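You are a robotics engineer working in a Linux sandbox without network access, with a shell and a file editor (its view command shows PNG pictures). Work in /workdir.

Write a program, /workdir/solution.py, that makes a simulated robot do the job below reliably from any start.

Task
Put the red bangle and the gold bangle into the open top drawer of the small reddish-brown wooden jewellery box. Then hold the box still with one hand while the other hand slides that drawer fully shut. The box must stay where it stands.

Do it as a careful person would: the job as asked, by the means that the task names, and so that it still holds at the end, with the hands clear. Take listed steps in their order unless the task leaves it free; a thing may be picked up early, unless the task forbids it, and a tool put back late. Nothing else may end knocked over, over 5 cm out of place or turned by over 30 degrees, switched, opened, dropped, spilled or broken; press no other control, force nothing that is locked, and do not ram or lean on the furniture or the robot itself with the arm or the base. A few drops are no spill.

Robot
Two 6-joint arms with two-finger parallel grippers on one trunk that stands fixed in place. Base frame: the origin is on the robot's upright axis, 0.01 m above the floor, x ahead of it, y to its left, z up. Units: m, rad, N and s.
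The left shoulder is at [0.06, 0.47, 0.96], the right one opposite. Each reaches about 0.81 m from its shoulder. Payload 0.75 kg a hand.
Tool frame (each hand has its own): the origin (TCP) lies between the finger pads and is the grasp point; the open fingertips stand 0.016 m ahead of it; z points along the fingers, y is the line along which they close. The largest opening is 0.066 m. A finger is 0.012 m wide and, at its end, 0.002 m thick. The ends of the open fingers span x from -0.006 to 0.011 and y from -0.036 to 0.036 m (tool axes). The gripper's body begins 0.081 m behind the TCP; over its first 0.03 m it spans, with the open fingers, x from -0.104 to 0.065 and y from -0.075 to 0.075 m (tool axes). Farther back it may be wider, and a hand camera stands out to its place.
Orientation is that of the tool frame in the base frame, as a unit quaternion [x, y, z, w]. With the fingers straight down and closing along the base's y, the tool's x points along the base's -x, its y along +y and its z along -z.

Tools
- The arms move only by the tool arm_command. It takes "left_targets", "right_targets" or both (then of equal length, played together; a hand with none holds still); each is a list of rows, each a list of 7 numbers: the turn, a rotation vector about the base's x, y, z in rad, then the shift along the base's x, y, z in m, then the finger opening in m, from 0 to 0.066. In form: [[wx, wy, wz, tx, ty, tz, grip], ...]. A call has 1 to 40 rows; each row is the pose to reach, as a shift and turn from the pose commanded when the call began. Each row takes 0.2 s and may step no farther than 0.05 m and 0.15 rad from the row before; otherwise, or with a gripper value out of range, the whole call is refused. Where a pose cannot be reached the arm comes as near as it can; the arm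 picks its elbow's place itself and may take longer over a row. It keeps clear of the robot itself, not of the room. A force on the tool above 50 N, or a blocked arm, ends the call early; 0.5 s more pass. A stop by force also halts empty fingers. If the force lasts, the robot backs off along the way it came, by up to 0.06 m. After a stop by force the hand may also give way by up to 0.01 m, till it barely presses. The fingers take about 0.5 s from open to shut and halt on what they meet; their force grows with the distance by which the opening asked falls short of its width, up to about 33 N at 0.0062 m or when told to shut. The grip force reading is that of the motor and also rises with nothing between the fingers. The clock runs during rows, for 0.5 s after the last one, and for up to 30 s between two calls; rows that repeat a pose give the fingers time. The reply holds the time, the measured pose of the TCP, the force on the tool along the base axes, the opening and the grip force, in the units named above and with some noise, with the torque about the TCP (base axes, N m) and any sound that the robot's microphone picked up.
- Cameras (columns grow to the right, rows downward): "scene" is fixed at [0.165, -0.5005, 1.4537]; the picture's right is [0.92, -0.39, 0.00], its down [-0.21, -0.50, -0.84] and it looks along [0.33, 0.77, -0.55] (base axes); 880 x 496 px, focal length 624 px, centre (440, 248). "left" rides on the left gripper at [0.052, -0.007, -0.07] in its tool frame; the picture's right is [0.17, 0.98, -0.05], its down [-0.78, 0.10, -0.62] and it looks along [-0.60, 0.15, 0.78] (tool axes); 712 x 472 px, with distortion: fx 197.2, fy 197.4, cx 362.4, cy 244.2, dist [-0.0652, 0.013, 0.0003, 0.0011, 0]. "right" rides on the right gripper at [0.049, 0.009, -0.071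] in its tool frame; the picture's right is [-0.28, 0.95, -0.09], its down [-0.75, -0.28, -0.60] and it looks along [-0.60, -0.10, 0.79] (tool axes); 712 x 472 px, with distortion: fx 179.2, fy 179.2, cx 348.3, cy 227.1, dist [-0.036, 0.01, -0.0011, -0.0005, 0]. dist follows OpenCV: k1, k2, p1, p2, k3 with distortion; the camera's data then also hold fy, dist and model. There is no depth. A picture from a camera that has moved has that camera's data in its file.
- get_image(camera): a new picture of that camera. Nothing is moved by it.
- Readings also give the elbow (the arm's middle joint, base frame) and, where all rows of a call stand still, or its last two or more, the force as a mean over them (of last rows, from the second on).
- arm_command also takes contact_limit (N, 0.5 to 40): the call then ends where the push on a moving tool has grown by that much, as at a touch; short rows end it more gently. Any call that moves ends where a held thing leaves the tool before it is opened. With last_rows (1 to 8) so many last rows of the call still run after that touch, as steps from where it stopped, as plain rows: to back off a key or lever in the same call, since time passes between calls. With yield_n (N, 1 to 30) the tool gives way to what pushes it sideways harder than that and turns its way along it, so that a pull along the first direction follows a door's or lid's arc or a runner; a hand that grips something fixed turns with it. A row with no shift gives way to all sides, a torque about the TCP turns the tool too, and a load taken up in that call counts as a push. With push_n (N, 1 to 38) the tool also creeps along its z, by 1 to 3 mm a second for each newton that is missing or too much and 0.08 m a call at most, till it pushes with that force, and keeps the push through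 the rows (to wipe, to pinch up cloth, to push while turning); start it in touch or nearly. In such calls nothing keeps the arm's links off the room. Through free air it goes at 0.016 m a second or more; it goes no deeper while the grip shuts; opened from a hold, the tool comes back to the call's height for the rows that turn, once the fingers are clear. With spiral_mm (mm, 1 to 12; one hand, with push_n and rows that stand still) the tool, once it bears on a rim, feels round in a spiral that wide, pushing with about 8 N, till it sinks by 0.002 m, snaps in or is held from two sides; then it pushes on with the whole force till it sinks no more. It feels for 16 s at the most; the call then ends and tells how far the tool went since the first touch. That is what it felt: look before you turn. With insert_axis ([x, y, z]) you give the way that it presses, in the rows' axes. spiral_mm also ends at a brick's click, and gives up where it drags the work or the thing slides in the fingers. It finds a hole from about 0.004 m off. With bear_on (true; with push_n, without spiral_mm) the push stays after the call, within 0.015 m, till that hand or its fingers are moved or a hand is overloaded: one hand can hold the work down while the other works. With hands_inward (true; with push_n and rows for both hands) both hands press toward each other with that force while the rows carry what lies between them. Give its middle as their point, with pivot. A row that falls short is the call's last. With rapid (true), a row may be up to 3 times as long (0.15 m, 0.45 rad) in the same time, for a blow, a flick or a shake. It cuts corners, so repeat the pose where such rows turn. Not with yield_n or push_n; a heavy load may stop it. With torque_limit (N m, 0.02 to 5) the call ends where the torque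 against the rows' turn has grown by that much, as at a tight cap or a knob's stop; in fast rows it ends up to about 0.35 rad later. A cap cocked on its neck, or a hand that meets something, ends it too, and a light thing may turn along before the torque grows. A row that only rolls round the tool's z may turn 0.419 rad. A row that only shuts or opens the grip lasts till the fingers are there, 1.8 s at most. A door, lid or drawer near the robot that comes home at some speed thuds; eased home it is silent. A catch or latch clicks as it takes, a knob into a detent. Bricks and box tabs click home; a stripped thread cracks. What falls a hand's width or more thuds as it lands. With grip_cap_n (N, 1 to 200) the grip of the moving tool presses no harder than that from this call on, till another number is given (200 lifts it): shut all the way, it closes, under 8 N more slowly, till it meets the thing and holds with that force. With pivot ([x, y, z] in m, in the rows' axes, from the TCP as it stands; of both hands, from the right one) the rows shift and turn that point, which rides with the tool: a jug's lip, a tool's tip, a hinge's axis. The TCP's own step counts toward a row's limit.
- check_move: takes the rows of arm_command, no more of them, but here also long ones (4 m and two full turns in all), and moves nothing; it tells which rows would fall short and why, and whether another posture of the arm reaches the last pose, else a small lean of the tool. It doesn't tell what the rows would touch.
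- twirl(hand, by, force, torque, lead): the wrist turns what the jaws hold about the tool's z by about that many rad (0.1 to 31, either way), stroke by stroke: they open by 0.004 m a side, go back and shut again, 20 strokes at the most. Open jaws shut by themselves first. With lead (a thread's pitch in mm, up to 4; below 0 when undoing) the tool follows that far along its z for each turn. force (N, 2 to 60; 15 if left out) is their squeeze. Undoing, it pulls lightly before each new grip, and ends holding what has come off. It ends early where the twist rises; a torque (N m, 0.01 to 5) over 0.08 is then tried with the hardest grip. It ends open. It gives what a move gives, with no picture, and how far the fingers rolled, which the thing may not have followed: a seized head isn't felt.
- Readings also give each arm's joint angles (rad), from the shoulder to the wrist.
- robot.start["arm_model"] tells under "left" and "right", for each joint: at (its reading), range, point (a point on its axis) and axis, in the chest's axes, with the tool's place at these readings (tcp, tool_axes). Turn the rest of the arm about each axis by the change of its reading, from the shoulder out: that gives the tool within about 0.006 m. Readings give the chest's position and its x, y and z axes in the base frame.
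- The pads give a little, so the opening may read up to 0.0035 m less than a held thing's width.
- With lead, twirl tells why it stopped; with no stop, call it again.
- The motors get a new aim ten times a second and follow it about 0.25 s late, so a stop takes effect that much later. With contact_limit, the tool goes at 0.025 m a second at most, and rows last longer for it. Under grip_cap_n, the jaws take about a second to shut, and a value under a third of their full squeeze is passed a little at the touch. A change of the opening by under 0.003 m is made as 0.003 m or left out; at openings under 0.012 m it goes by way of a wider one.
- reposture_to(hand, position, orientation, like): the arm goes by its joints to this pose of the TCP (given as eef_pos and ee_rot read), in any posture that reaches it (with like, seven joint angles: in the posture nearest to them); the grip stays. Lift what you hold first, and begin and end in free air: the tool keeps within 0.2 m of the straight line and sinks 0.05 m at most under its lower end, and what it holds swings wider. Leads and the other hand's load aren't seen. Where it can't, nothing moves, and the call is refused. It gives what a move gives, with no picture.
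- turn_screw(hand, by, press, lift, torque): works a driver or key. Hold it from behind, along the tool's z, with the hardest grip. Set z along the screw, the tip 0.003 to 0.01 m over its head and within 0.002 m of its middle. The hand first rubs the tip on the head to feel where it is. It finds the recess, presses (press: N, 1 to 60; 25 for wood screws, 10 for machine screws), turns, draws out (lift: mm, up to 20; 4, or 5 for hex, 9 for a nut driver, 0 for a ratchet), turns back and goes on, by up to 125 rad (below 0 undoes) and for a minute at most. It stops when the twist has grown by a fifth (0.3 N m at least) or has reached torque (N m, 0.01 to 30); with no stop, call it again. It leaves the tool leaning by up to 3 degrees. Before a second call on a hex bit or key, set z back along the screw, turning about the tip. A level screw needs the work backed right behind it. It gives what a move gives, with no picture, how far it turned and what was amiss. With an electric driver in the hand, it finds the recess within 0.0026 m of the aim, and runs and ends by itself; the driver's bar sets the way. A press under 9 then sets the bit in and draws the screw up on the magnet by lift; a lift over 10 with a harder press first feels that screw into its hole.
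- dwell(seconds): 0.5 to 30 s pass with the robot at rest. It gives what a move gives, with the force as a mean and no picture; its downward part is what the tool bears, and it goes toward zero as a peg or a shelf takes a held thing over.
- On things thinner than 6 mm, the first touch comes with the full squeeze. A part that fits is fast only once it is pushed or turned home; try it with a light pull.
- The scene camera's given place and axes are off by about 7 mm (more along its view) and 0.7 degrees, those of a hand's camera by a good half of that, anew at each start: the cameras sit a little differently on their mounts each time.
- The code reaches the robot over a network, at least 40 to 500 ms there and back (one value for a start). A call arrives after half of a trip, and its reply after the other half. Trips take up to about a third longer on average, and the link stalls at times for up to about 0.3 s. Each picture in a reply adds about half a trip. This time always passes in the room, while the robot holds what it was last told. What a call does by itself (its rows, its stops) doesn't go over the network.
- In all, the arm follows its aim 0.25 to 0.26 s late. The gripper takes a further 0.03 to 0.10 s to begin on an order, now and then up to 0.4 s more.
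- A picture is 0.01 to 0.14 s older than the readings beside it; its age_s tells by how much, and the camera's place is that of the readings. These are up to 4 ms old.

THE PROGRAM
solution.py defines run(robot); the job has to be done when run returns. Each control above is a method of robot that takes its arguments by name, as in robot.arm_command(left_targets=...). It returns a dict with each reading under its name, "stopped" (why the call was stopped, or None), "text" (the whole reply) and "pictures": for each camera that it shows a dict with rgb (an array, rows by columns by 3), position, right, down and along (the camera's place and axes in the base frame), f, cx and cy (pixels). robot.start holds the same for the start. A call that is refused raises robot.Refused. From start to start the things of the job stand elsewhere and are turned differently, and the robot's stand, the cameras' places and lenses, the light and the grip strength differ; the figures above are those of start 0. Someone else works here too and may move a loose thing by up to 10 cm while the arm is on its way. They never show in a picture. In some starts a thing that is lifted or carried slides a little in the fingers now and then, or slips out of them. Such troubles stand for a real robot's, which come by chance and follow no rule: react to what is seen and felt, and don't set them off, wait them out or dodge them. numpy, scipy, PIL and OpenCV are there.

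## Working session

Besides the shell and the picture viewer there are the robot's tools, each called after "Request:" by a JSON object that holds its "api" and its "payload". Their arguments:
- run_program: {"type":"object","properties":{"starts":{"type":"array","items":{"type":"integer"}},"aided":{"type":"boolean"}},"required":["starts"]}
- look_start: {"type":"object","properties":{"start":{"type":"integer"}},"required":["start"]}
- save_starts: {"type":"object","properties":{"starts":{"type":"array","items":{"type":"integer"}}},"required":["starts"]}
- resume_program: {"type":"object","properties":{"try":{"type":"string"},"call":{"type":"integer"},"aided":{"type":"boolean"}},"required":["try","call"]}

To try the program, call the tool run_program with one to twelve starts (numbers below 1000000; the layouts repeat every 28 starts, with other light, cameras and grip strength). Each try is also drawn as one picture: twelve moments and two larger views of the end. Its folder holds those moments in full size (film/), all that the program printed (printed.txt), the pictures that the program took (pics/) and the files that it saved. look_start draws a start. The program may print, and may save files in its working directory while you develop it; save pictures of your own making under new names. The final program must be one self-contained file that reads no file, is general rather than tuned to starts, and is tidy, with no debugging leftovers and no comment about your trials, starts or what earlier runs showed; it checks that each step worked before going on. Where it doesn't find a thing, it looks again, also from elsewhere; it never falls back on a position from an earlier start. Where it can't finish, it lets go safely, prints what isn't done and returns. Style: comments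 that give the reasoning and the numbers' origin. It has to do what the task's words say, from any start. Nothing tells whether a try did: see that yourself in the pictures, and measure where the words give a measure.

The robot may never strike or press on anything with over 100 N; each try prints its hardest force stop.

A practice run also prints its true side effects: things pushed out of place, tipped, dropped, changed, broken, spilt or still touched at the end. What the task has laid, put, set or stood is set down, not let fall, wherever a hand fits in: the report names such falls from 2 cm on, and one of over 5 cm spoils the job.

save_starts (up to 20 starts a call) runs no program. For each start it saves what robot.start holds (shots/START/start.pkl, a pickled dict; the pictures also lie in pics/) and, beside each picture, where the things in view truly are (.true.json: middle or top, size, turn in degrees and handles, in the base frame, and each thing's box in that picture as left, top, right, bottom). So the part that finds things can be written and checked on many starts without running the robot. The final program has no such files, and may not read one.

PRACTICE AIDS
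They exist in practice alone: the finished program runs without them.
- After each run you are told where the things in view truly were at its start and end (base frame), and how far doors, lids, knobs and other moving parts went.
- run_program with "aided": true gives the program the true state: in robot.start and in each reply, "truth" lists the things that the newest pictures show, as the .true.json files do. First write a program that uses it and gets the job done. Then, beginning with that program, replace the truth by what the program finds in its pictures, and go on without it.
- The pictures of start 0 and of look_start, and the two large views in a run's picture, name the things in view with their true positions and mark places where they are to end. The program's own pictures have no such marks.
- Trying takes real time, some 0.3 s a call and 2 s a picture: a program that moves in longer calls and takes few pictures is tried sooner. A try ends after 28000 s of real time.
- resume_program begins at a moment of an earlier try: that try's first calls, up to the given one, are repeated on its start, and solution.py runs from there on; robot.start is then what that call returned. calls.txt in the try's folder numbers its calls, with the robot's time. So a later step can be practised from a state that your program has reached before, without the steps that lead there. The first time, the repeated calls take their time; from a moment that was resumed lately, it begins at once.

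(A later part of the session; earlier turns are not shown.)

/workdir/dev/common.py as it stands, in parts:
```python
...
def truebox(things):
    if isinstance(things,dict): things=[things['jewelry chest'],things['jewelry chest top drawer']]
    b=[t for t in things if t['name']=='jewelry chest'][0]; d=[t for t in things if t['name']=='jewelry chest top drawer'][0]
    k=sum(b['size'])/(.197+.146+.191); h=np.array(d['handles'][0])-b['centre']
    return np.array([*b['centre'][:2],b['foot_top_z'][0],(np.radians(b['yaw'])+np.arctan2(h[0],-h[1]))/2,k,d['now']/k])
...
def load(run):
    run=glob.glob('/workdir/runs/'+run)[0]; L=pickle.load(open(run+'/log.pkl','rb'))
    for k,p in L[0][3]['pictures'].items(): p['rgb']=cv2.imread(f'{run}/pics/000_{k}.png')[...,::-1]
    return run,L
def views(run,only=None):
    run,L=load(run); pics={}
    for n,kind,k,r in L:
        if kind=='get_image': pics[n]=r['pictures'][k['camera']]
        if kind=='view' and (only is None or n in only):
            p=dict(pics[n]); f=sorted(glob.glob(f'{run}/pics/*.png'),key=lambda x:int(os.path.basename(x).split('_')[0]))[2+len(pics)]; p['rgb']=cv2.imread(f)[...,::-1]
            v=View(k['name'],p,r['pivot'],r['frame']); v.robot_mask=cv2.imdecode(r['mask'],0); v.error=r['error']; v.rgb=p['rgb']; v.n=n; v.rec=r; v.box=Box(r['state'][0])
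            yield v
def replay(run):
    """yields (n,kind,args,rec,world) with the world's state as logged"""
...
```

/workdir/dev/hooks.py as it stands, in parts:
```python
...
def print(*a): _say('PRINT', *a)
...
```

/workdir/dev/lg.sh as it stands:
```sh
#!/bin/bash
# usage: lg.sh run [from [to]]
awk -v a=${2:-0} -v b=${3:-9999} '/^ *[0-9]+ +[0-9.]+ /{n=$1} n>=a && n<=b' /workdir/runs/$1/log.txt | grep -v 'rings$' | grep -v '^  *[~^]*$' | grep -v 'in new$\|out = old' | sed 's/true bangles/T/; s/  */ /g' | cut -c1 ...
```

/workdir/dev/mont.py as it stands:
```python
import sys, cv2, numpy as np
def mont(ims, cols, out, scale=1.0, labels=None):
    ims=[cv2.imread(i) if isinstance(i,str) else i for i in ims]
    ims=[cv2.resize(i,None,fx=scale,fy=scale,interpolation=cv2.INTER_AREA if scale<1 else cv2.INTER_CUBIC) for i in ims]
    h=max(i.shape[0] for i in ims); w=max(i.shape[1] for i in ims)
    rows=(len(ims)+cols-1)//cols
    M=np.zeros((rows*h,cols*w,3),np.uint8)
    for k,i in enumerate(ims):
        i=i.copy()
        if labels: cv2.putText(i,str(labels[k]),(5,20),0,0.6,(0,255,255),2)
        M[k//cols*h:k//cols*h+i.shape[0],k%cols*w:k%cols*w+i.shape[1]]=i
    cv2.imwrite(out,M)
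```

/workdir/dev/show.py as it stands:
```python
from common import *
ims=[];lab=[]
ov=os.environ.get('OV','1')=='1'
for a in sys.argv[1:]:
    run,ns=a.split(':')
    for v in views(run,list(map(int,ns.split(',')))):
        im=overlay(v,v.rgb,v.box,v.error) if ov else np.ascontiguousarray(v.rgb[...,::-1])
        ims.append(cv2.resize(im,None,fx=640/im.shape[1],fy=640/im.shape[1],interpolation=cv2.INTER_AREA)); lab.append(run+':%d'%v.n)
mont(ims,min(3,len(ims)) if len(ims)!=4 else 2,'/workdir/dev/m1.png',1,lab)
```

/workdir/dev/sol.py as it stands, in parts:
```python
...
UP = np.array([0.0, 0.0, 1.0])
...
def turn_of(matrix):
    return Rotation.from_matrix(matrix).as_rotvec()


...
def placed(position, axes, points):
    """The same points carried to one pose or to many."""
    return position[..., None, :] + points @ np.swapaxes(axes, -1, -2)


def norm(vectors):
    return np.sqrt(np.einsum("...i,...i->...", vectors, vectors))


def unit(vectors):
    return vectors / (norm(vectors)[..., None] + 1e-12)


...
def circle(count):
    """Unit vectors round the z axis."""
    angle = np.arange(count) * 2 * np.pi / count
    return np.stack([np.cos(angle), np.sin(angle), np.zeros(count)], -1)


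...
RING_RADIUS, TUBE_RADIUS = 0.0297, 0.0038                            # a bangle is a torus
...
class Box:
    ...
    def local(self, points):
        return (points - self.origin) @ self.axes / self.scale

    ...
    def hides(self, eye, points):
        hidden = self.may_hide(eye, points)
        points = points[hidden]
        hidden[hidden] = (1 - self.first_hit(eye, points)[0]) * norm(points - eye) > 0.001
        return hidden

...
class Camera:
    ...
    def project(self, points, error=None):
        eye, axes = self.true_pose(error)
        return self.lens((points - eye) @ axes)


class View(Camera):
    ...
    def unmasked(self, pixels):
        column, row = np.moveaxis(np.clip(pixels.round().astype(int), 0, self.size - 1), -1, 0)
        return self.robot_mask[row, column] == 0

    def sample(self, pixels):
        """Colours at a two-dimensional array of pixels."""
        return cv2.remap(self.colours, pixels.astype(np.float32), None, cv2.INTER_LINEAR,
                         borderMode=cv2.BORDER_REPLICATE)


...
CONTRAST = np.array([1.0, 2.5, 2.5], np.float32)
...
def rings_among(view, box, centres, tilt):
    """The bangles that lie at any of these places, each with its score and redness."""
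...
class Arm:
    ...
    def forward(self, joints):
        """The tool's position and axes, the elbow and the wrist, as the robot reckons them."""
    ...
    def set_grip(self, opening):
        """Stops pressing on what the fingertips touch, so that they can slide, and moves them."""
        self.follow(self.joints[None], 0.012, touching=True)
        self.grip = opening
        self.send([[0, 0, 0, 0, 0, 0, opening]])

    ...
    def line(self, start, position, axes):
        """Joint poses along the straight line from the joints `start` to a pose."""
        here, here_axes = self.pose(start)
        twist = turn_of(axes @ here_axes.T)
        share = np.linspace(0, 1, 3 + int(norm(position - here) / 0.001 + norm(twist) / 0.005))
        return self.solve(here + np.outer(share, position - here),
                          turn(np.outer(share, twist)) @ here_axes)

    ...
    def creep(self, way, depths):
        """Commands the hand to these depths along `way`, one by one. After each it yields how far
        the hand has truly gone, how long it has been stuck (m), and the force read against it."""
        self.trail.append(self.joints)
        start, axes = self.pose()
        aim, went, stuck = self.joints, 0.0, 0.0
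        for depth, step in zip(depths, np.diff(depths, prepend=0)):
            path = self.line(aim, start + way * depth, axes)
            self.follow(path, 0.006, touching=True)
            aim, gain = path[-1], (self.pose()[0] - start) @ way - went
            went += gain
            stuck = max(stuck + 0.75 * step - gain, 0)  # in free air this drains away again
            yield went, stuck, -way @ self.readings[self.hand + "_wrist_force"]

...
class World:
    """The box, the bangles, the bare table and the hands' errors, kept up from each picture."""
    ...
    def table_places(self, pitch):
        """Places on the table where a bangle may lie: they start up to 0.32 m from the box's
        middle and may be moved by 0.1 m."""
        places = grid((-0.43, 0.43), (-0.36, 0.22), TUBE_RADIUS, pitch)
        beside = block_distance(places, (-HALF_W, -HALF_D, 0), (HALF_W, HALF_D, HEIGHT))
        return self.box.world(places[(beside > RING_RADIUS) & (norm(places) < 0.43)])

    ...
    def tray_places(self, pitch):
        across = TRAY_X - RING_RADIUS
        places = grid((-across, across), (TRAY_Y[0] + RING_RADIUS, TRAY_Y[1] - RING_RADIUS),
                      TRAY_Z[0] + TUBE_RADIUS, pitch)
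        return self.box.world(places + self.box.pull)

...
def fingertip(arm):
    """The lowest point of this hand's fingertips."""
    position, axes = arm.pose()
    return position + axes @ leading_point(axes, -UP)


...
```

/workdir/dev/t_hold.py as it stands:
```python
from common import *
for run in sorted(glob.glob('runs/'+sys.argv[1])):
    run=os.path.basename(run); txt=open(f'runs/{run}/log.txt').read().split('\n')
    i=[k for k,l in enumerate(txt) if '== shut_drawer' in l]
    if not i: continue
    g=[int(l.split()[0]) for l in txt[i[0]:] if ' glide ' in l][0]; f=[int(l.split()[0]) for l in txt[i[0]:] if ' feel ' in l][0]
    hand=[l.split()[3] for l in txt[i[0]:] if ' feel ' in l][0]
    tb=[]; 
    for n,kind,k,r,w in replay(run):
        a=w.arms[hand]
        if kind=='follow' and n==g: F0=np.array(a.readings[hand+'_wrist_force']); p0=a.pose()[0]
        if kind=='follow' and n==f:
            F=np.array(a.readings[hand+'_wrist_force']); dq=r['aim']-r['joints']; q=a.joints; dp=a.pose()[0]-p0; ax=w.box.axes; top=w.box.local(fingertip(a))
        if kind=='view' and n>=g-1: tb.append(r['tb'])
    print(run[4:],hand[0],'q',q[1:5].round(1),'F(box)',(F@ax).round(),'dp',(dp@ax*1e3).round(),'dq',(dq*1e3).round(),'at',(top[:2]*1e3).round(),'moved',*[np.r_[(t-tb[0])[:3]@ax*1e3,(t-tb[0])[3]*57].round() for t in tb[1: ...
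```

```bash
cd /workdir && cat > dev/t_rs.py <<'E'
import re,glob,sys,numpy as np,os
rows=[]
for run in sorted(glob.glob('/workdir/runs/'+sys.argv[1])):
    T=[];red=None
    for l in open(run+'/log.txt'):
        if ' view ' in l:
            T=[np.array(list(map(float,m.split()))) for m in re.findall(r'\[([-\d ]+)\]t',l)]; T=[t for t in T if not 15<t[2]<35]; cam=l.split()[3]; n=l.split()[0]
        elif ' rings ' in l:
            for p,s,c in re.findall(r'\[([-\d ]+)\] ([\d.]+)/([-\d.]+)',l):
                p=np.array(list(map(float,p.split()))); d=[np.linalg.norm((t-p)[:2]) for t in T if abs(t[2]-p[2])<30]
                rows.append((min(d+[999]),p[2]>100,p[0],float(s),float(c),cam=='scene',os.path.basename(run)[:3]+'_'+run.split('start')[1]+':'+n))
A=np.array([r[:6] for r in rows],float); N=np.array([r[6] for r in rows])
pc=lambda v:np.percentile(v,[0,2,10,50,90,98,100]).round(2) if len(v) else ''
for tray in (0,1):
    m=A[:,1]==tray; lim=9 if tray else 20
    for name,k in (('left',m&(A[:,0]<lim)&(A[:,2]<0)&(A[:,3]>.55)),('right',m&(A[:,0]<lim)&(A[:,2]>0)&(A[:,3]>.55)),('false',m&(A[:,0]>45))):
        print('tray' if tray else 'table',name,k.sum(),'score',pc(A[k,3]),'red',pc(A[k,4]))
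    k=m&(A[:,0]>45)&(A[:,3]>.58); print([(n,a[3],a[4]) for n,a in zip(N[k].tolist(),A[k].tolist())][:14])
    k=m&(A[:,0]<lim)&(A[:,3]>.62); print(np.histogram(A[k,4],np.arange(-1.6,1.61,.2))[0])
E
python dev/t_rs.py '0[01][781]*'; sed -i 's/^    g=\[int/    if not any(" feel " in l for l in txt[i[0]:]): continue\n    g=[int/' dev/t_hold.py;  python dev/t_hold.py '0[01][81]*' | sed 's/\. / /g; s/\.\]/]/g; s/  */ /g'; python dev/show.py 011_start1:56,64,78,72
```

```text
table left 144 score [0.56 0.65 0.79 0.91 0.97 0.98 0.99] red [0.12 0.26 0.52 0.88 1.14 1.26 1.27]
table right 164 score [0.58 0.63 0.72 0.89 0.95 0.96 0.97] red [-0.8  -0.68 -0.52 -0.3  -0.06  0.03  0.04]
table false 602 score [0.4  0.4  0.41 0.46 0.54 0.65 0.96] red [-0.78 -0.44 -0.19 -0.01  0.11  0.29  0.86]
[('007_1:19', 0.62, -0.0), ('007_5:12', 0.62, -0.38), ('008_0:9', 0.61, -0.04), ('008_19:5', 0.96, 0.79), ('008_19:5', 0.67, -0.21), ('008_21:93', 0.59, 0.03), ('008_3:49', 0.59, -0.06), ('008_3:85', 0.62, -0.52), ('011_1:64', 0.59, -0.04), ('011_1:64', 0.59, 0.02), ('011_1:72', 0.62, 0.0), ('011_1:85', 0.69, 0.03), ('011_1:85', 0.63, -0.02), ('011_1:85', 0.65, 0.01)]
[ 0  0  0  0 11 42 58 42  8  4 13 35 53 28  9  0]
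tray left 88 score [0.59 0.63 0.72 0.88 0.94 0.96 0.98] red [-1.29 -1.25 -0.03  0.25  0.59  0.71  0.79]
tray right 46 score [0.61 0.62 0.71 0.88 0.94 0.96 0.98] red [-1.47 -1.25 -0.95 -0.24  0.3   0.56  0.63]
tray false 196 score [0.4  0.4  0.42 0.48 0.66 0.74 0.93] red [-0.47 -0.41 -0.31 -0.01  0.23  0.38  0.67]
[('007_11:5', 0.59, 0.67), ('007_11:10', 0.64, 0.08), ('007_4:46', 0.59, -0.16), ('007_4:81', 0.7, 0.16), ('007_4:120', 0.71, 0.09), ('007_5:5', 0.61, 0.14), ('007_5:14', 0.92, -0.3), ('007_5:14', 0.74, -0.31), ('007_5:14', 0.72, -0.33), ('007_5:14', 0.67, -0.35), ('008_0:162', 0.66, 0.11), ('008_0:162', 0.65, 0.13), ('008_19:5', 0.61, -0.16), ('008_19:78', 0.68, -0.05)]
[ 1  4  4  8  3 10  1  4 33 41 12 10  0  0  0  0]
start0 l q [ 0.8 0.9 -0.3 1 ] F(box) [10 3 23] dp [ 4 0 -5] dq [-2 33 17 9 -0 0] at [ 30 -33] moved [ 3 -1 0 1] [ 4 -1 0 1]
start2 l q [ 0.9 0.9 -0.5 0.7] F(box) [19 -2 23] dp [ 7 -3 -12] dq [ 2 37 13 22 22 1] at [ 8 -39] moved [0 0 0 0] [0 0 0 0]
start21 l q [1.1 0.5 0.1 0.2] F(box) [25 13 9] dp [ -1 -2 -12] dq [ 1 27 11 19 3 -17] at [-88 -64] moved [0 0 0 0] [0 0 0 0]
start3 l q [0.7 1 0 0.8] F(box) [ 8 0 22] dp [ 7 1 -9] dq [ 0 33 26 -1 1 -1] at [-72 -33] moved [0 0 0 0] [0 0 0 0]
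start12 l q [0.6 1 0.1 0.7] F(box) [ 5 1 24] dp [ 2 2 -17] dq [-2 52 27 -8 19 5] at [-20 -32] moved [0 0 0 0] [0 0 0 0]
start13 l q [ 0.9 0.8 -0.3 1 ] F(box) [12 2 26] dp [ 7 -1 -8] dq [ 0 35 24 9 -2 1] at [-71 -36] moved [0 0 0 0] [0 0 0 0]
start19 l q [ 1.3 0.4 -0 0.1] F(box) [ 3 2 18] dp [ 2 2 -8] dq [ 0 52 -4 -1 19 3] at [-88 -61] moved [1 1 0 0] [1 3 0 0]
start6 l q [ 0.8 0.9 -0 0.6] F(box) [20 -5 25] dp [ 6 -3 -13] dq [ 3 45 17 -0 23 5] at [-17 -40] moved [-1 1 0 1]
start7 l q [ 1 0.8 -0.5 0.8] F(box) [ 5 -1 26] dp [ 1 -6 -12] dq [ 2 51 8 21 6 -2] at [ 2 -44] moved [ 2 -3 0 1] [ 2 -4 0 1]
start8 l q [0.8 1 0.2 0.5] F(box) [ 9 3 24] dp [ 8 -1 -7] dq [ 3 49 20 -2 25 5] at [-14 -37] moved [0 0 0 0] [0 0 0 0]
start9 l q [0.8 0.9 0 0.9] F(box) [ 5 1 26] dp [ 4 -1 -8] dq [ 2 40 14 -4 8 -2] at [-19 -35] moved [0 0 0 0] [1 1 0 0]
```

View /workdir/dev/m1.png

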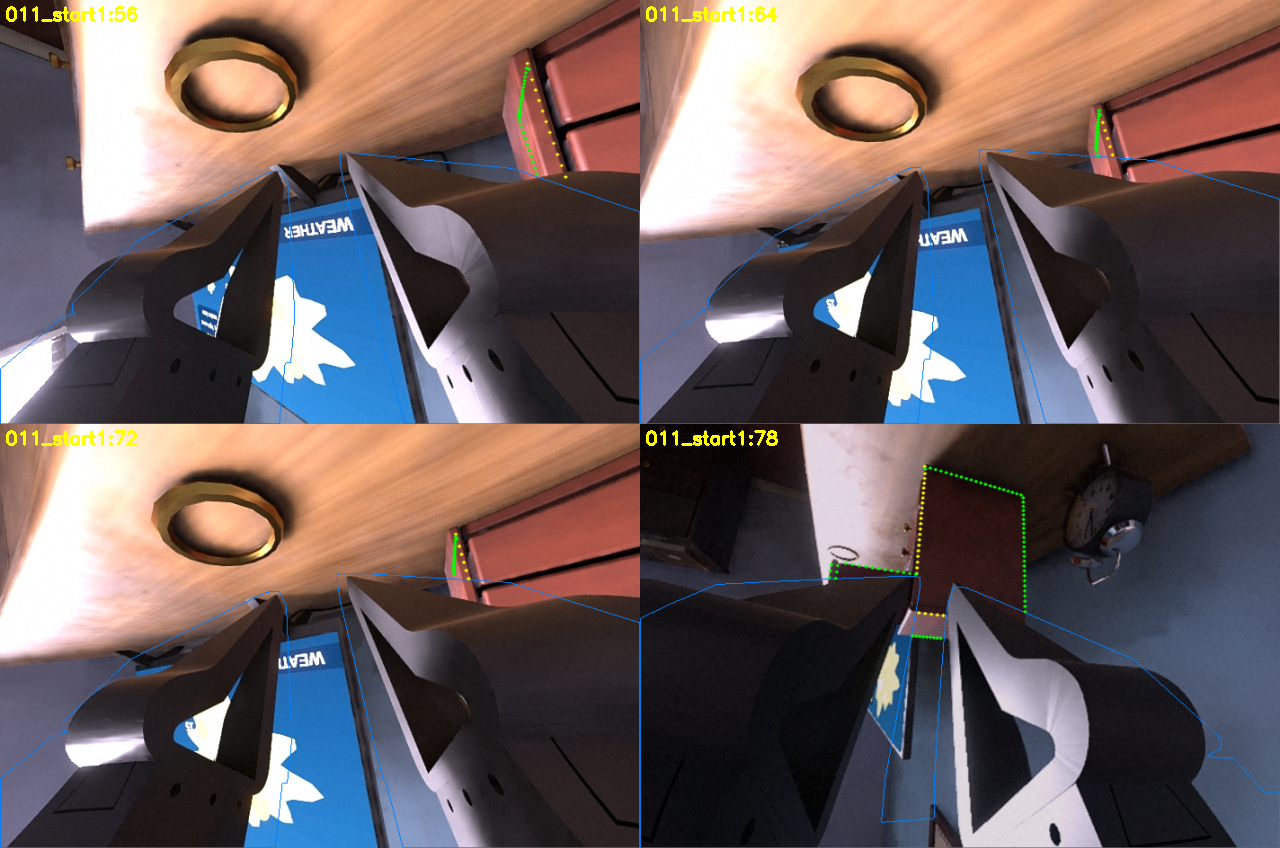

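```bash
cd /workdir && cat > dev/t_rf.py <<'E'
from common import *
def feats(view, box, ring, rad, count=32):
    centres=ring.centre[None]; axes=ring.axes
    eye, spokes = view.eye, circle(count)
    points = placed(centres, axes, rad*RING_RADIUS * box.scale * spokes)
    tangents = np.cross(UP, spokes) @ np.swapaxes(axes, -1, -2)
    pixels, seen = view.project(points)
    aside = TUBE_RADIUS * box.scale * unit(np.cross(tangents, points - eye))
    aside = view.project(points + aside)[0] - pixels
    seen &= view.unmasked(pixels)
    seen &= ~box.hides(eye, points.reshape(-1, 3)).reshape(-1, count)
    beyond = aside * 1.35 + unit(aside) * 1.2
    one, two = view.sample(pixels - beyond), view.sample(pixels + beyond)
    tube = [view.sample(pixels + share * aside) for share in (-0.55, 0, 0.55)]
    ridge = np.maximum([((c - one) * (c - two)) @ CONTRAST ** 2 for c in tube], 0)
    ridge = (ridge / (ridge + 0.25 ** 2)).mean(0) * seen
    return dict(ridge=ridge[0],seen=seen[0],tube=tube[1][0],one=one[0],two=two[0],px=norm(aside).mean())
out=[]
runs=[os.path.basename(r) for r in sorted(glob.glob('runs/'+sys.argv[1]))][int(sys.argv[2])::2]
for run in runs:
    for v in views(run):
        tb=v.rec['tb']
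        if tb is None or norm(v.box.origin-tb[:3])>.04: continue
        w=World.__new__(World); w.box=v.box; T=v.rec['bangles'] or []
        for tray,places,tilt in ((0,w.table_places(.003),.01),(1,w.tray_places(.003),.08)):
            for ring,score,red in rings_among(v,v.box,places,tilt):
                if score<.45: continue
                e=v.eye; ang=[norm(np.cross(unit(np.array(t['centre'])-e),unit(ring.centre-e)))*norm(np.array(t['centre'])-e) for t in T]
                i=int(np.argmin(ang+[9])); dz=T[i]['centre'][2]-ring.centre[2] if T else 9
                out.append(dict(id=f'{run}:{v.n}',tray=tray,score=score,red=red,d=(ang+[9])[i],dz=dz,ok=v.rec['ok'],cam=v.name,el=unit(e-ring.centre)[2],dist=norm(e-ring.centre),f=feats(v,v.box,ring,1),fi=feats(v,v.box,ring,.5),fo=feats(v,v.box,ring,1.5),pix=v.project(ring.points(v.box.scale))[0]))
pickle.dump(out,open(f'/tmp/rf{sys.argv[2]}.pkl','wb'))
print(T[:1])
E
export OMP_NUM_THREADS=1; time ( (python dev/t_rf.py '0[01][781]*' 0 2>&1 | tail -4) & (python dev/t_rf.py '0[01][781]*' 1 2>&1| tail -4); wait )
```

```text
[{'name': 'bangle', 'centre': [0.564, 0.129, 0.927], 'size': [0.068, 0.068, 0.008], 'yaw': 7.0, 'tilt': 0, 'foot_top_z': [0.923, 0.931]}]
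[{'name': 'bangle', 'centre': [0.657, 0.067, 0.926], 'size': [0.068, 0.068, 0.008], 'yaw': 48.0, 'tilt': 0, 'foot_top_z': [0.922, 0.93]}]
real	1m30.101s
user	2m37.232s
sys	0m3.155s
```

```bash
cd /workdir && cat > dev/t_rf2.py <<'E'
import pickle,numpy as np,cv2
D=pickle.load(open('/tmp/rf0.pkl','rb'))+pickle.load(open('/tmp/rf1.pkl','rb'))
def sc(f): return 1.25*f['ridge'].sum()/(f['seen'].sum()+8)
def wm(f,c): return (c*f['ridge']).sum()/(f['ridge'].sum()+1e-6)
for d in D:
    f=d['f']; d['true']=d['d']<(.006 if d['tray'] else .015) and abs(d['dz'])<.015; d['false']=d['d']>.025
    d['in']=sc(d['fi']); d['out']=sc(d['fo']); d['abs']=wm(f,f['tube']@(0,1,-1)); d['bg']=wm(f,(f['one']+f['two'])/2@(0,1,-1))
    diff=(f['tube']-(f['one']+f['two'])/2)*[1,2.5,2.5]; d['cons']=np.linalg.norm((diff*f['ridge'][:,None]).sum(0))/(np.linalg.norm(diff,axis=1)*f['ridge']).sum()
    d['gb']=wm(f,f['tube'][:,2]); d['rg']=wm(f,f['tube'][:,1])
def plot(sel,x,y,xr,yr):
    im=np.full((400,400,3),255,np.uint8)
    for t in np.arange(-2,2,.2):
        u=int((t-xr[0])/(xr[1]-xr[0])*400); cv2.line(im,(u,0),(u,400),(225,)*3); cv2.putText(im,'%.1f'%t,(u,395),0,.3,0)
        u=int(400-(t-yr[0])/(yr[1]-yr[0])*400); cv2.line(im,(0,u),(400,u),(225,)*3); cv2.putText(im,'%.1f'%t,(0,u),0,.3,0)
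    for d in D:
        if sel(d) and (d['true'] or d['false']): cv2.circle(im,(int((d[x]-xr[0])/(xr[1]-xr[0])*400),int(400-(d[y]-yr[0])/(yr[1]-yr[0])*400)),2,(0,160,0) if d['true'] else (0,0,255),-1)
    cv2.putText(im,f'{y} over {x}',(100,15),0,.5,0); return im
if __name__=='__main__':
  cv2.imwrite('dev/m1.png',np.vstack([np.hstack([plot(lambda d:d['tray']==t,'score','in',(.4,1),(0,1)),plot(lambda d:d['tray']==t,'score','cons',(.4,1),(0,1)),plot(lambda d:d['tray']==t and d['score']>.62,'red','abs',(-1.5,1.5),(-1.5,1.7))]) for t in (0,1)]))
E
python dev/t_rf2.py
```

```text
(no output)
```

View /workdir/dev/m1.png

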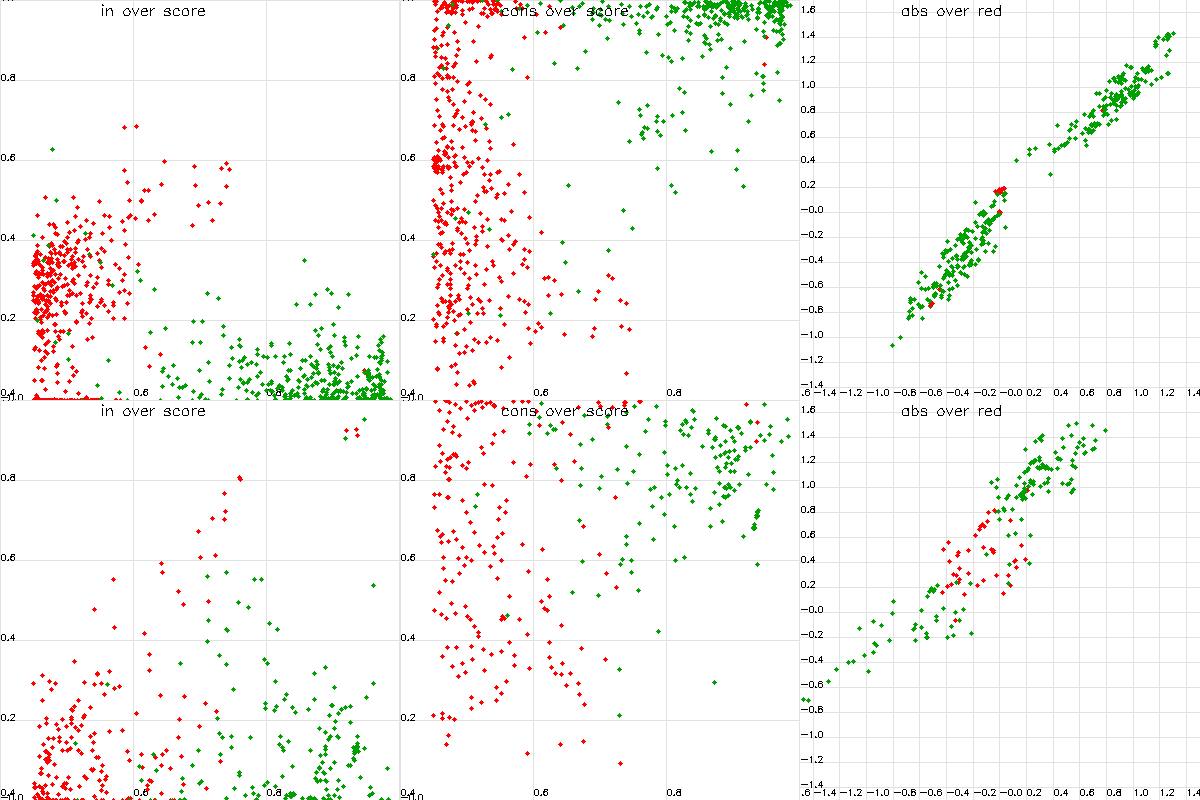

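```bash
cd /workdir && cat > dev/t_k.py <<'E'
from common import *
X=[];Y=[];G=[];R=[]
for ri,run in enumerate(sorted(glob.glob('runs/011*'))):
    prev=None
    for n,kind,k,r,w in replay(os.path.basename(run)):
        if kind!='follow': continue
        h=k['hand']; a=w.arms[h]; q=a.joints; p,ax=a.forward(q)[:2]; p2,ax2=a.forward(q+1e-4*np.eye(6))[:2]
        J=np.c_[(p2-p),turn_of(ax2@ax.T)]/1e-4
        tau=-J@np.r_[a.readings[h+'_wrist_force'],a.readings[h+'_torque']]; e=r['command']-q
        if k.get('touching'):
            if prev is not None and prev[2]==h: X.append(e-prev[1]); Y.append(tau-prev[0]); R.append(ri)
        else: prev=(tau,e,h)
X,Y,R=map(np.array,(X,Y,R))
print(len(X),'K',(X*Y).sum(0)/(X*X).sum(0),'inv',(Y*Y).sum(0)/(X*Y).sum(0),'corr',(X*Y).sum(0)/np.sqrt((X*X).sum(0)*(Y*Y).sum(0)))
for ri in set(R): m=R==ri; print((X*Y)[m].sum(0)/(X*X)[m].sum(0))
E
python dev/t_k.py; W=330 dev/lg.sh 011_start13 95 173 | cut -c1-330; W=200 dev/lg.sh 011_start12 14 24
```

```text
505 K [ 80.465 150.651 341.769   9.692  -8.797   0.109] inv [  1654.92     272.287    694.377    211.922 -14568.602    696.976] corr [ 0.221  0.744  0.702  0.214 -0.025  0.013]
[498.162 119.117 -60.553   8.01   -3.224  -1.92 ]
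[ -24.606   62.726  298.915   -7.646 -148.441   -0.101]
[-46.366 312.411 402.929   5.559  25.908  -1.521]
[ -5.939 179.967 263.022  22.794 163.588   0.337]
[145.298 157.255 371.991   4.428   2.569  -1.802]
[ 169.671  269.416  553.568   10.535 -200.123    2.868]
[-76.819 140.711 219.388  -0.407 -33.027   3.371]
[-62.732 168.897 618.227  10.978  65.602  -0.921]
107 161.2 feel left exp 12.3 went 7.6 2.1/0.1/6 5.1/0.0/7 8.3/0.0/7 7.7/2.8/8 8.2/4.5/14 7.6/7.4/18 8.0/9.2/16 7.9/11.6/19 8.0/13.7/21 7.9/16.1/21 8.7/17.6/23 7.4/21.1/24 7.6/23.2/26 
109 170.6 travel right [-1 -1 1] q [0.51 0.64 1.82 2.02 0.69 2.29] bias [2 2 2 -1 -2 5] open 0.0
110 170.6 view right ok 0.69 112 boxerr [-1.1 5.2 2.2 -0.7 -0.8 6.5] cam [3.4 0.6 -1.7 -2.5 -12.0 -0.4] T [46 -80 149]t0 [-30 -91 149]t0 [-34 -21 21]t0
111 172.3 glide right [-1 -0 -1] F [-11 -8 4]
125 186.3 push right 106.8 10.3/0.0/13 21.9/0.0/14 32.7/0.0/14 43.5/0.0/15 54.4/0.0/16 66.0/0.0/12 76.3/0.0/16 87.0/0.0/17 98.1/0.0/16 99.6/0.0/17 101.3/0.0/16 102.5/0.0/18 102.7/0.9/23 103.0/1.7/27 
126 190.0 back right [1 1 -3] open 0.0
127 192.7 back left [-0 0 -3] open 0.0
128 198.2 travel left [1 -1 1] q [-1.30 -0.20 1.44 -0.00 1.90 0.00] bias [-3 -1 1 -2 -1 -2] open 0.0
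130 207.3 travel right [-1 -1 -2] q [0.91 0.59 1.43 -0.60 0.47 0.67] bias [-2 -2 6 -4 -0 2] open 0.0
131 207.3 view right NO 0.46 89 boxerr [-1.1 5.2 2.2 -0.7 -0.8 4.0] cam [-0.1 1.1 -1.0 -4.0 -5.2 -0.5] T [45 12 149]t0 [-31 2 149]t0
131 207.3 rings [284 105 4] 0.42/0.08 [-177 184 3] 0.43/0.02 [-129 215 4] 0.43/-0.05 [-128 193 3] 0.41/-0.02
131 207.3 PRINT Trouble: the drawer is not seen to be shut
131 207.3 == clear_hands
132 212.2 travel right [2 0 -0] q [1.29 -0.20 1.44 -0.00 1.90 0.00] bias [1 -3 7 -3 -1 1] open 0.0
133 212.2 view scene ok 0.60 171 boxerr [-0.2 6.1 2.3 -0.8 -0.8 0.3] cam [-0.3 0.5 -0.3 1.0 2.0 1.3] T [45 11 149]t0 [-31 0 149]t0
133 212.2 rings [353 104 4] 0.55/-0.09 [410 93 4] 0.54/-0.10 [377 98 3] 0.56/-0.10 [330 108 4] 0.50/-0.10
133 212.2 rings [28 7 148] 0.40/0.06
133 212.2 == shut_drawer
134 220.6 travel left [-2 1 1] q [-0.73 0.95 0.71 0.00 0.78 -0.07] bias [-2 3 -4 -1 -1 -2] open 0.0
135 220.6 view left ok 0.67 60 boxerr [0.3 5.8 2.3 -0.8 -0.8 0.3] cam [-0.0 -1.2 4.2 2.2 -0.9 -8.6] T [-32 0 149]t0
136 222.2 glide left [-1 -2 1] F [3 -3 7]
155 238.6 feel left exp 13.5 went 12.6 1.4/0.9/7 5.9/0.0/4 6.6/1.6/6 10.0/0.4/6 11.5/1.1/8 11.4/3.6/9 11.5/5.7/11 12.5/6.9/13 11.0/10.7/16 11.9/12.0/17 11.9/14.3/18 12.5/16.0/18 12.1/18.5/17 12.4/20.5/18 12.6/22.5/19 12.5/24.9/20 12.3/27.4/20 12.5/29.4/20 12.6/31.6/24 
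157 247.4 travel right [-2 1 -0] q [0.52 0.87 1.37 1.76 0.54 -1.29] bias [0 -1 5 4 -2 -4] open 0.0
158 247.4 view right ok 0.76 34 boxerr [-0.3 6.0 2.2 -0.9 -0.8 0.5] cam [-1.6 -0.9 -1.4 -13.5 2.2 -0.7] T [-31 0 149]t0 [-34 -22 21]t0
159 248.8 glide right [-1 0 0] F [-14 -9 5]
167 255.7 push right 13.1 2.3/0.0/17 4.0/0.0/16 5.7/0.0/17 7.4/0.0/17 8.3/0.2/17 10.3/0.0/17 10.6/0.8/20 11.0/1.6/27 
168 257.6 back right [2 -1 -4] open 0.0
169 260.6 back left [0 1 -3] open 0.0
170 266.4 travel left [-0 -3 3] q [-1.30 -0.19 1.42 -0.00 1.90 0.00] bias [-1 -1 3 1 1 0] open 0.0
171 268.9 travel right [-1 1 -1] q [0.50 0.73 1.31 1.02 0.63 -1.36] bias [-0 -5 4 7 1 -7] open 0.0
172 268.9 view right ok 0.49 143 boxerr [-1.0 5.7 2.2 -0.9 -0.8 2.4] cam [-1.2 -1.1 -1.2 -13.3 -1.9 -2.5] T [-31 1 149]t0
172 268.9 rings [-226 123 4] 0.43/-0.10 [-256 158 3] 0.44/-0.13 [-157 41 3] 0.45/-0.08 [-241 141 4] 0.43/-0.14
172 268.9 == clear_hands
173 274.9 travel right [-1 -0 2] q [1.30 -0.20 1.44 0.01 1.90 -0.01] bias [2 -3 7 1 -1 -2] open 0.0
173 274.9 PRINT Done.
173 274.9 real 602 cpu 27
 14 29.5 view right ok 0.79 161 boxerr [2.7 0.1 1.0 0.1 -0.0 -1.4] cam [0.6 0.8 -0.9 -1.6 -5.9 -3.6] T [-208 -20 3]t0 [194 -62 3]t0
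 14 29.5 rings [-210 -21 3] 0.92/0.57 [193 -65 4] 0.87/-0.24 [207 -60 4] 0.53/0.07 [196 -80 5] 0.47/-0.06
 14 29.5 rings [49 -68 146] 0.43/-0.05
 14 29.5 plan red right cost 3.5 up [0.60 0.00 -0.80] out [0 0 50]
 16 43.0 travel right [-5 4 2] q [1.16 1.24 0.27 0.16 1.01 2.88] bias [2 -6 18 0 -6 2] open 0.036
 17 43.0 view right NO 0.40 12 boxerr [2.7 0.1 1.0 0.1 -0.0 -1.4] cam [0.1 0.8 -0.9 -0.6 -1.8 -2.9] T [-208 -20 3]t0 [194 -62 3]t0
 17 43.0 rings [-207 -21 4] 0.81/0.69 [-180 -163 4] 0.42/0.01 [-169 -174 5] 0.46/-0.05 [-142 -159 3] 0.40/-0.09
 18 45.1 glide right [-2 -0 0] F [16 37 -1]
 19 45.1 view right NO 0.00 0 boxerr [2.7 0.1 1.0 0.1 -0.0 -1.4] cam [0.1 0.8 -0.9 -0.6 -1.9 -2.9] T [-208 -20 3]t0 [194 -62 3]t0
 19 45.1 rings [-207 -21 4] 0.88/0.69 [-174 -159 3] 0.45/-0.13
 21 48.7 PRINT Trouble: something is in the right hand's way
 21 48.7 == clear_hands
 22 51.0 back right [-1 -3 -7][1 2 4][-2 -1 -2] open 0.036
 24 62.2 travel right [0 2 -0] q [1.29 -0.20 1.44 0.01 1.90 -0.01] bias [2 0 1 1 3 -0] open 0.036
```

```bash
cd /workdir && cat > /tmp/z.py <<'E'
import sys; sys.path.insert(0,'/workdir/dev')
from common import *
for n,kind,k,r,w in replay('011_start12'):
    if kind=='follow' and 15<n<23:
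        a=w.arms[k['hand']]; print(n,(r['aim']-r['first'])*1e3//1,(r['joints']-r['aim'])*1e3//1,(r['command']-r['joints'])*1e3//1,r['side'].round(1),r['bias']*1e3//1,a.readings['right_wrist_force'])
E
python /tmp/z.py | sed 's/\. / /g; s/\.\]/]/g; s/  */ /g'; W=170 dev/lg.sh 011_start12 25 70 | grep -v rings | head -24; python dev/show.py 011_start13:131,172,110,158
```

```text
16 [ 33 1207 -1210 346 17 2191] [ 11 5 -17 -12 3 16] [ 1 -17 8 9 -13 -1] [ 1 1 -1 1 -1 1] [ 1 -6 18 0 -7 1] [-11.5, -28.0, -1.8]
18 [-18 -13 109 25 -86 -42] [ 2 -12 21 -1 -13 1] [ -5 -51 -8 4 0 -4] [-1 -1 1 1 -1 -1] [0 0 4 0 1 1] [16.4, 36.7, -0.9]
20 [ -3 16 14 6 -29 -11] [-2 2 10 -1 6 0] [ -3 -10 -10 5 -11 -4] [-1 1 1 1 -1 -1] [ 0 -1 -2 0 -3 0] [-13.4, -28.9, -0.1]
21 [ 1 -3 -11 0 -7 -1] [ -2 2 -15 1 0 0] [ -1 -27 -4 3 -9 -4] [-0.6 0.3 -1 1 -1 -1 ] [ 1 -2 6 -1 -4 0] [-10.1, -22.4, -2.4]
22 [ 18 5 -132 -34 126 50] [ 4 -3 7 -9 1 6] [ 0 -6 -18 5 4 -2] [ 1 1 -1 -1 1 1] [-3 2 0 6 -1 -4] [-13.5, -32.0, -2.0]
 25 62.2 view scene ok 0.68 225 boxerr [2.8 0.2 0.9 0.0 -0.1 -0.5] cam [-0.2 -0.5 0.2 -2.6 1.7 -0.2] T [-208 -21 3]t0 [194 -62 3]t0
 25 62.2 plan red right cost 4.5 up [0.60 0.00 -0.80] out [0 0 50]
 27 77.2 travel right [1 -2 -0] q [1.14 1.24 0.27 0.18 1.03 2.85] bias [4 4 -4 -1 1 3] open 0.036
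 28 77.2 view right NO 0.42 12 boxerr [2.8 0.2 0.9 0.0 -0.1 -0.5] cam [0.1 0.8 -0.9 -0.6 -1.8 -2.8] T [-208 -21 3]t0 [194 -62 3]t0
 29 79.4 glide right [-1 1 -1] F [18 37 -0]
 30 79.4 view right NO 0.00 0 boxerr [2.8 0.2 0.9 0.0 -0.1 -0.5] cam [0.1 0.8 -0.9 -0.6 -1.9 -2.8] T [-208 -21 3]t0 [194 -62 3]t0
 31 81.0 glide right [-2 1 1] F [16 36 -1]
 31 81.0 == pinch red
 37 88.0 feel right exp 13.1 went 12.6 6.1/0.0/-3 8.9/0.0/-1 11.2/0.0/2 13.3/0.2/3 12.8/3.0/6 12.6/5.4/9 
 39 90.0 grip right 0.017 0.0176 2.4
 40 91.0 feel right exp 0.0 went -0.8 [0 0 0][-13 -28 1]-0.8/3.0/13 
 42 93.1 grip right 0 0.0065 29.9
 42 93.1 touched gap -0.4
 43 93.1 view right NO 0.00 0 boxerr [2.8 0.2 0.9 0.0 -0.1 -0.5] cam [0.1 0.8 -0.9 -0.2 -1.9 -2.9] T [-207 -22 3]t0 [194 -62 3]t0
 43 93.1 held [0.5 32.9 12.6] -> [-1.3 36.9 13.6] tilt 1 at [-206 -19 2] score 0.82/0.64 open 0.0065
 44 96.4 back right [0 0 -1][11 20 9][-0 -1 -3] open 0.0065
 44 96.4 == put_in red
 45 103.6 travel right [3 -2 1] q [0.73 0.50 0.98 0.20 1.07 2.80] bias [5 5 -10 -2 5 8] open 0.0061
 46 103.6 view right ok 0.78 68 boxerr [2.2 0.2 0.4 -0.1 -0.0 -0.4] cam [0.1 -0.0 -1.3 -1.7 -0.9 -1.3] T [41 -122 204]t2 [195 -61 3]t0
 46 103.6 held [-1.3 36.9 13.6] -> [-4.4 36.8 10.9] tilt 1 at [45 -122 205] score 0.73/0.01 open 0.0061
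 46 103.6 lay tilt 38 tip 0 [39 -84 150]
 47 105.2 glide right [-0 2 0] F [17 14 7]
 49 108.8 glide right [-1 3 2][1 -0 -0] F [12 12 3]
 50 110.4 glide right [-1 -2 -0] F [-14 -13 -7]
```

View /workdir/dev/m1.png

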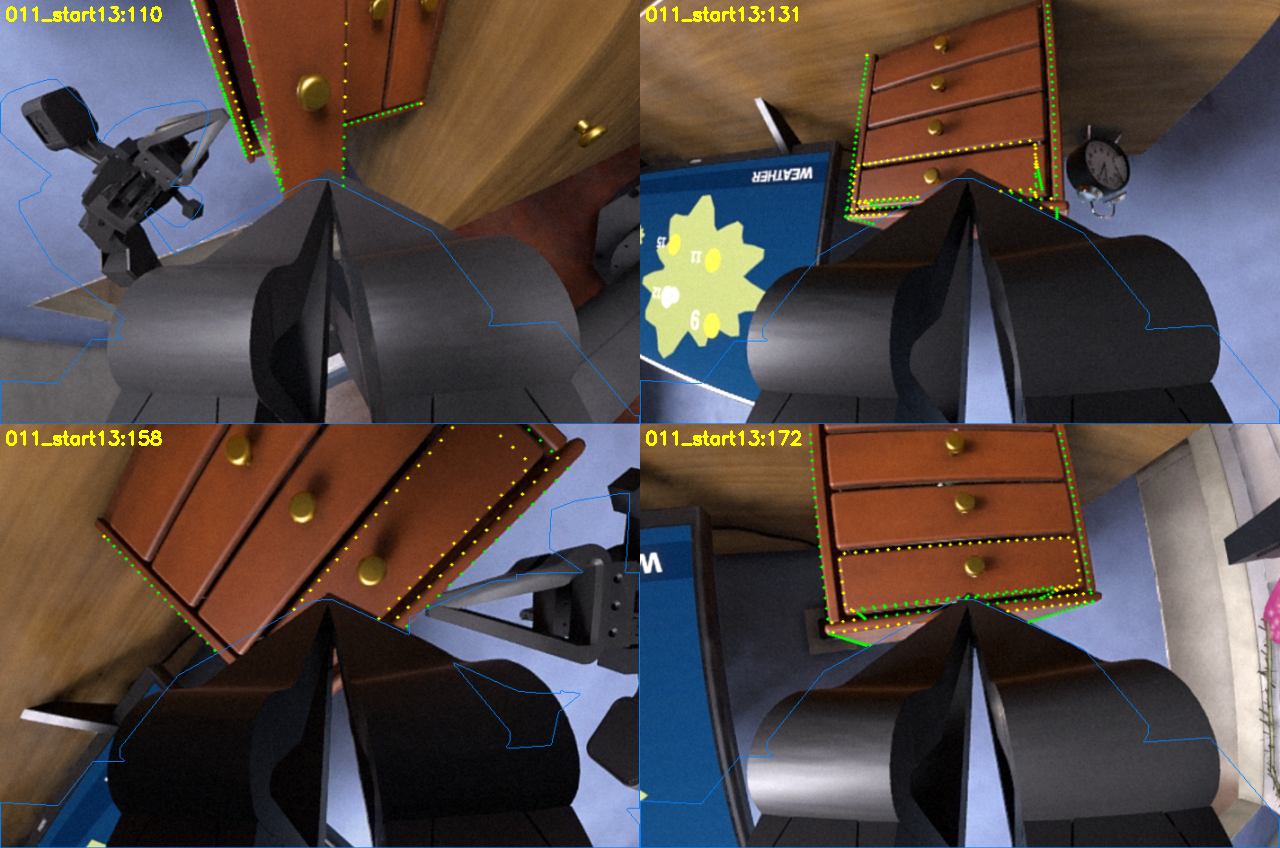

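```bash
cd /workdir && cat > /tmp/z.py <<'E'
import sys; sys.path.insert(0,'/workdir/dev')
from common import *
for run,a0 in (('011_start7',91),('011_start6',88),('011_start19',100)):
  for n,kind,k,r,w in replay(run):
    if kind=='get_image' and n>a0:
        T={t['name']:t for t in r.get('truth') or []}; b=T.get('jewelry chest',{}); print(n,b.get('centre'),b.get('yaw'),b.get('tilt'),b.get('foot_top_z'),[t['now'] for k_,t in T.items() if 'chest' in k_ and 'now' in t])
    if run=='011_start7' and kind=='follow' and k['hand']=='left' and 92<n<135:
        a=w.arms['left']; print('   ',n,(w.box.local(fingertip(a))*1e3).round(),(a.readings['left_wrist_force']@w.box.axes).round(),end='')
E
python /tmp/z.py | sed 's/\. / /g; s/\.\]/]/g; s/  */ /g'
```

```text
92 [0.544, 0.037, 0.838] 1.0 0 [0.745, 0.932] [0.0876, 0.0, 0.0, 0.0]
 93 [ 0 -37 203] [-2 3 4] 94 [ -0 -39 199] [-2 1 4] 95 [ -1 -38 195] [ 5 -3 5] 96 [ -0 -39 194] [ 4 -3 6] 97 [ -1 -38 191] [ 4 -3 6] 98 [ 0 -39 191] [11 -6 11] 99 [ 0 -39 191] [ 9 -5 14] 100 [ 0 -39 191] [ 9 -4 14] 101 [ 0 -39 191] [ 8 -4 15] 102 [ 0 -40 190] [ 7 -3 16] 103 [ 1 -40 191] [ 6 -2 18] 104 [ -0 -41 191] [ 6 -2 18] 105 [ 0 -42 191] [ 4 -1 20] 106 [ 0 -42 191] [ 4 -1 20] 107 [ -0 -43 191] [ 2 1 21] 108 [ 2 -43 191] [ 3 -1 20] 109 [ 2 -43 191] [ 0 1 22] 110 [ 2 -44 191] [ 5 -1 26]113 [0.546, 0.034, 0.838] 2.0 0 [0.745, 0.932] [0.0881, 0.0003, 0.0012, 0.0021]
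 134 [ 4 -28 222] [ 3 -3 -6]138 [0.546, 0.033, 0.838] 2.0 0 [0.745, 0.932] [0.0, 0.0003, 0.0012, 0.0021]
109 [0.535, -0.04, 0.871] -38.0 0 [0.774, 0.969] [0.0961, 0.0, 0.0, 0.0]
132 [0.535, -0.039, 0.871] -37.0 0 [0.774, 0.969] [0.0, 0.0, 0.0, 0.0]
101 [0.521, -0.299, 0.837] -93.0 0 [0.744, 0.93] [0.0915, 0.0, 0.0, 0.0]
105 [0.521, -0.299, 0.837] -93.0 0 [0.744, 0.93] [0.0915, 0.0, 0.0, 0.0]
126 [0.522, -0.3, 0.837] -93.0 0 [0.744, 0.93] [0.0915, 0.0, 0.0, 0.0]
153 [0.524, -0.3, 0.837] -93.0 0 [0.744, 0.93] [0.0, 0.0, 0.0, 0.0]
```

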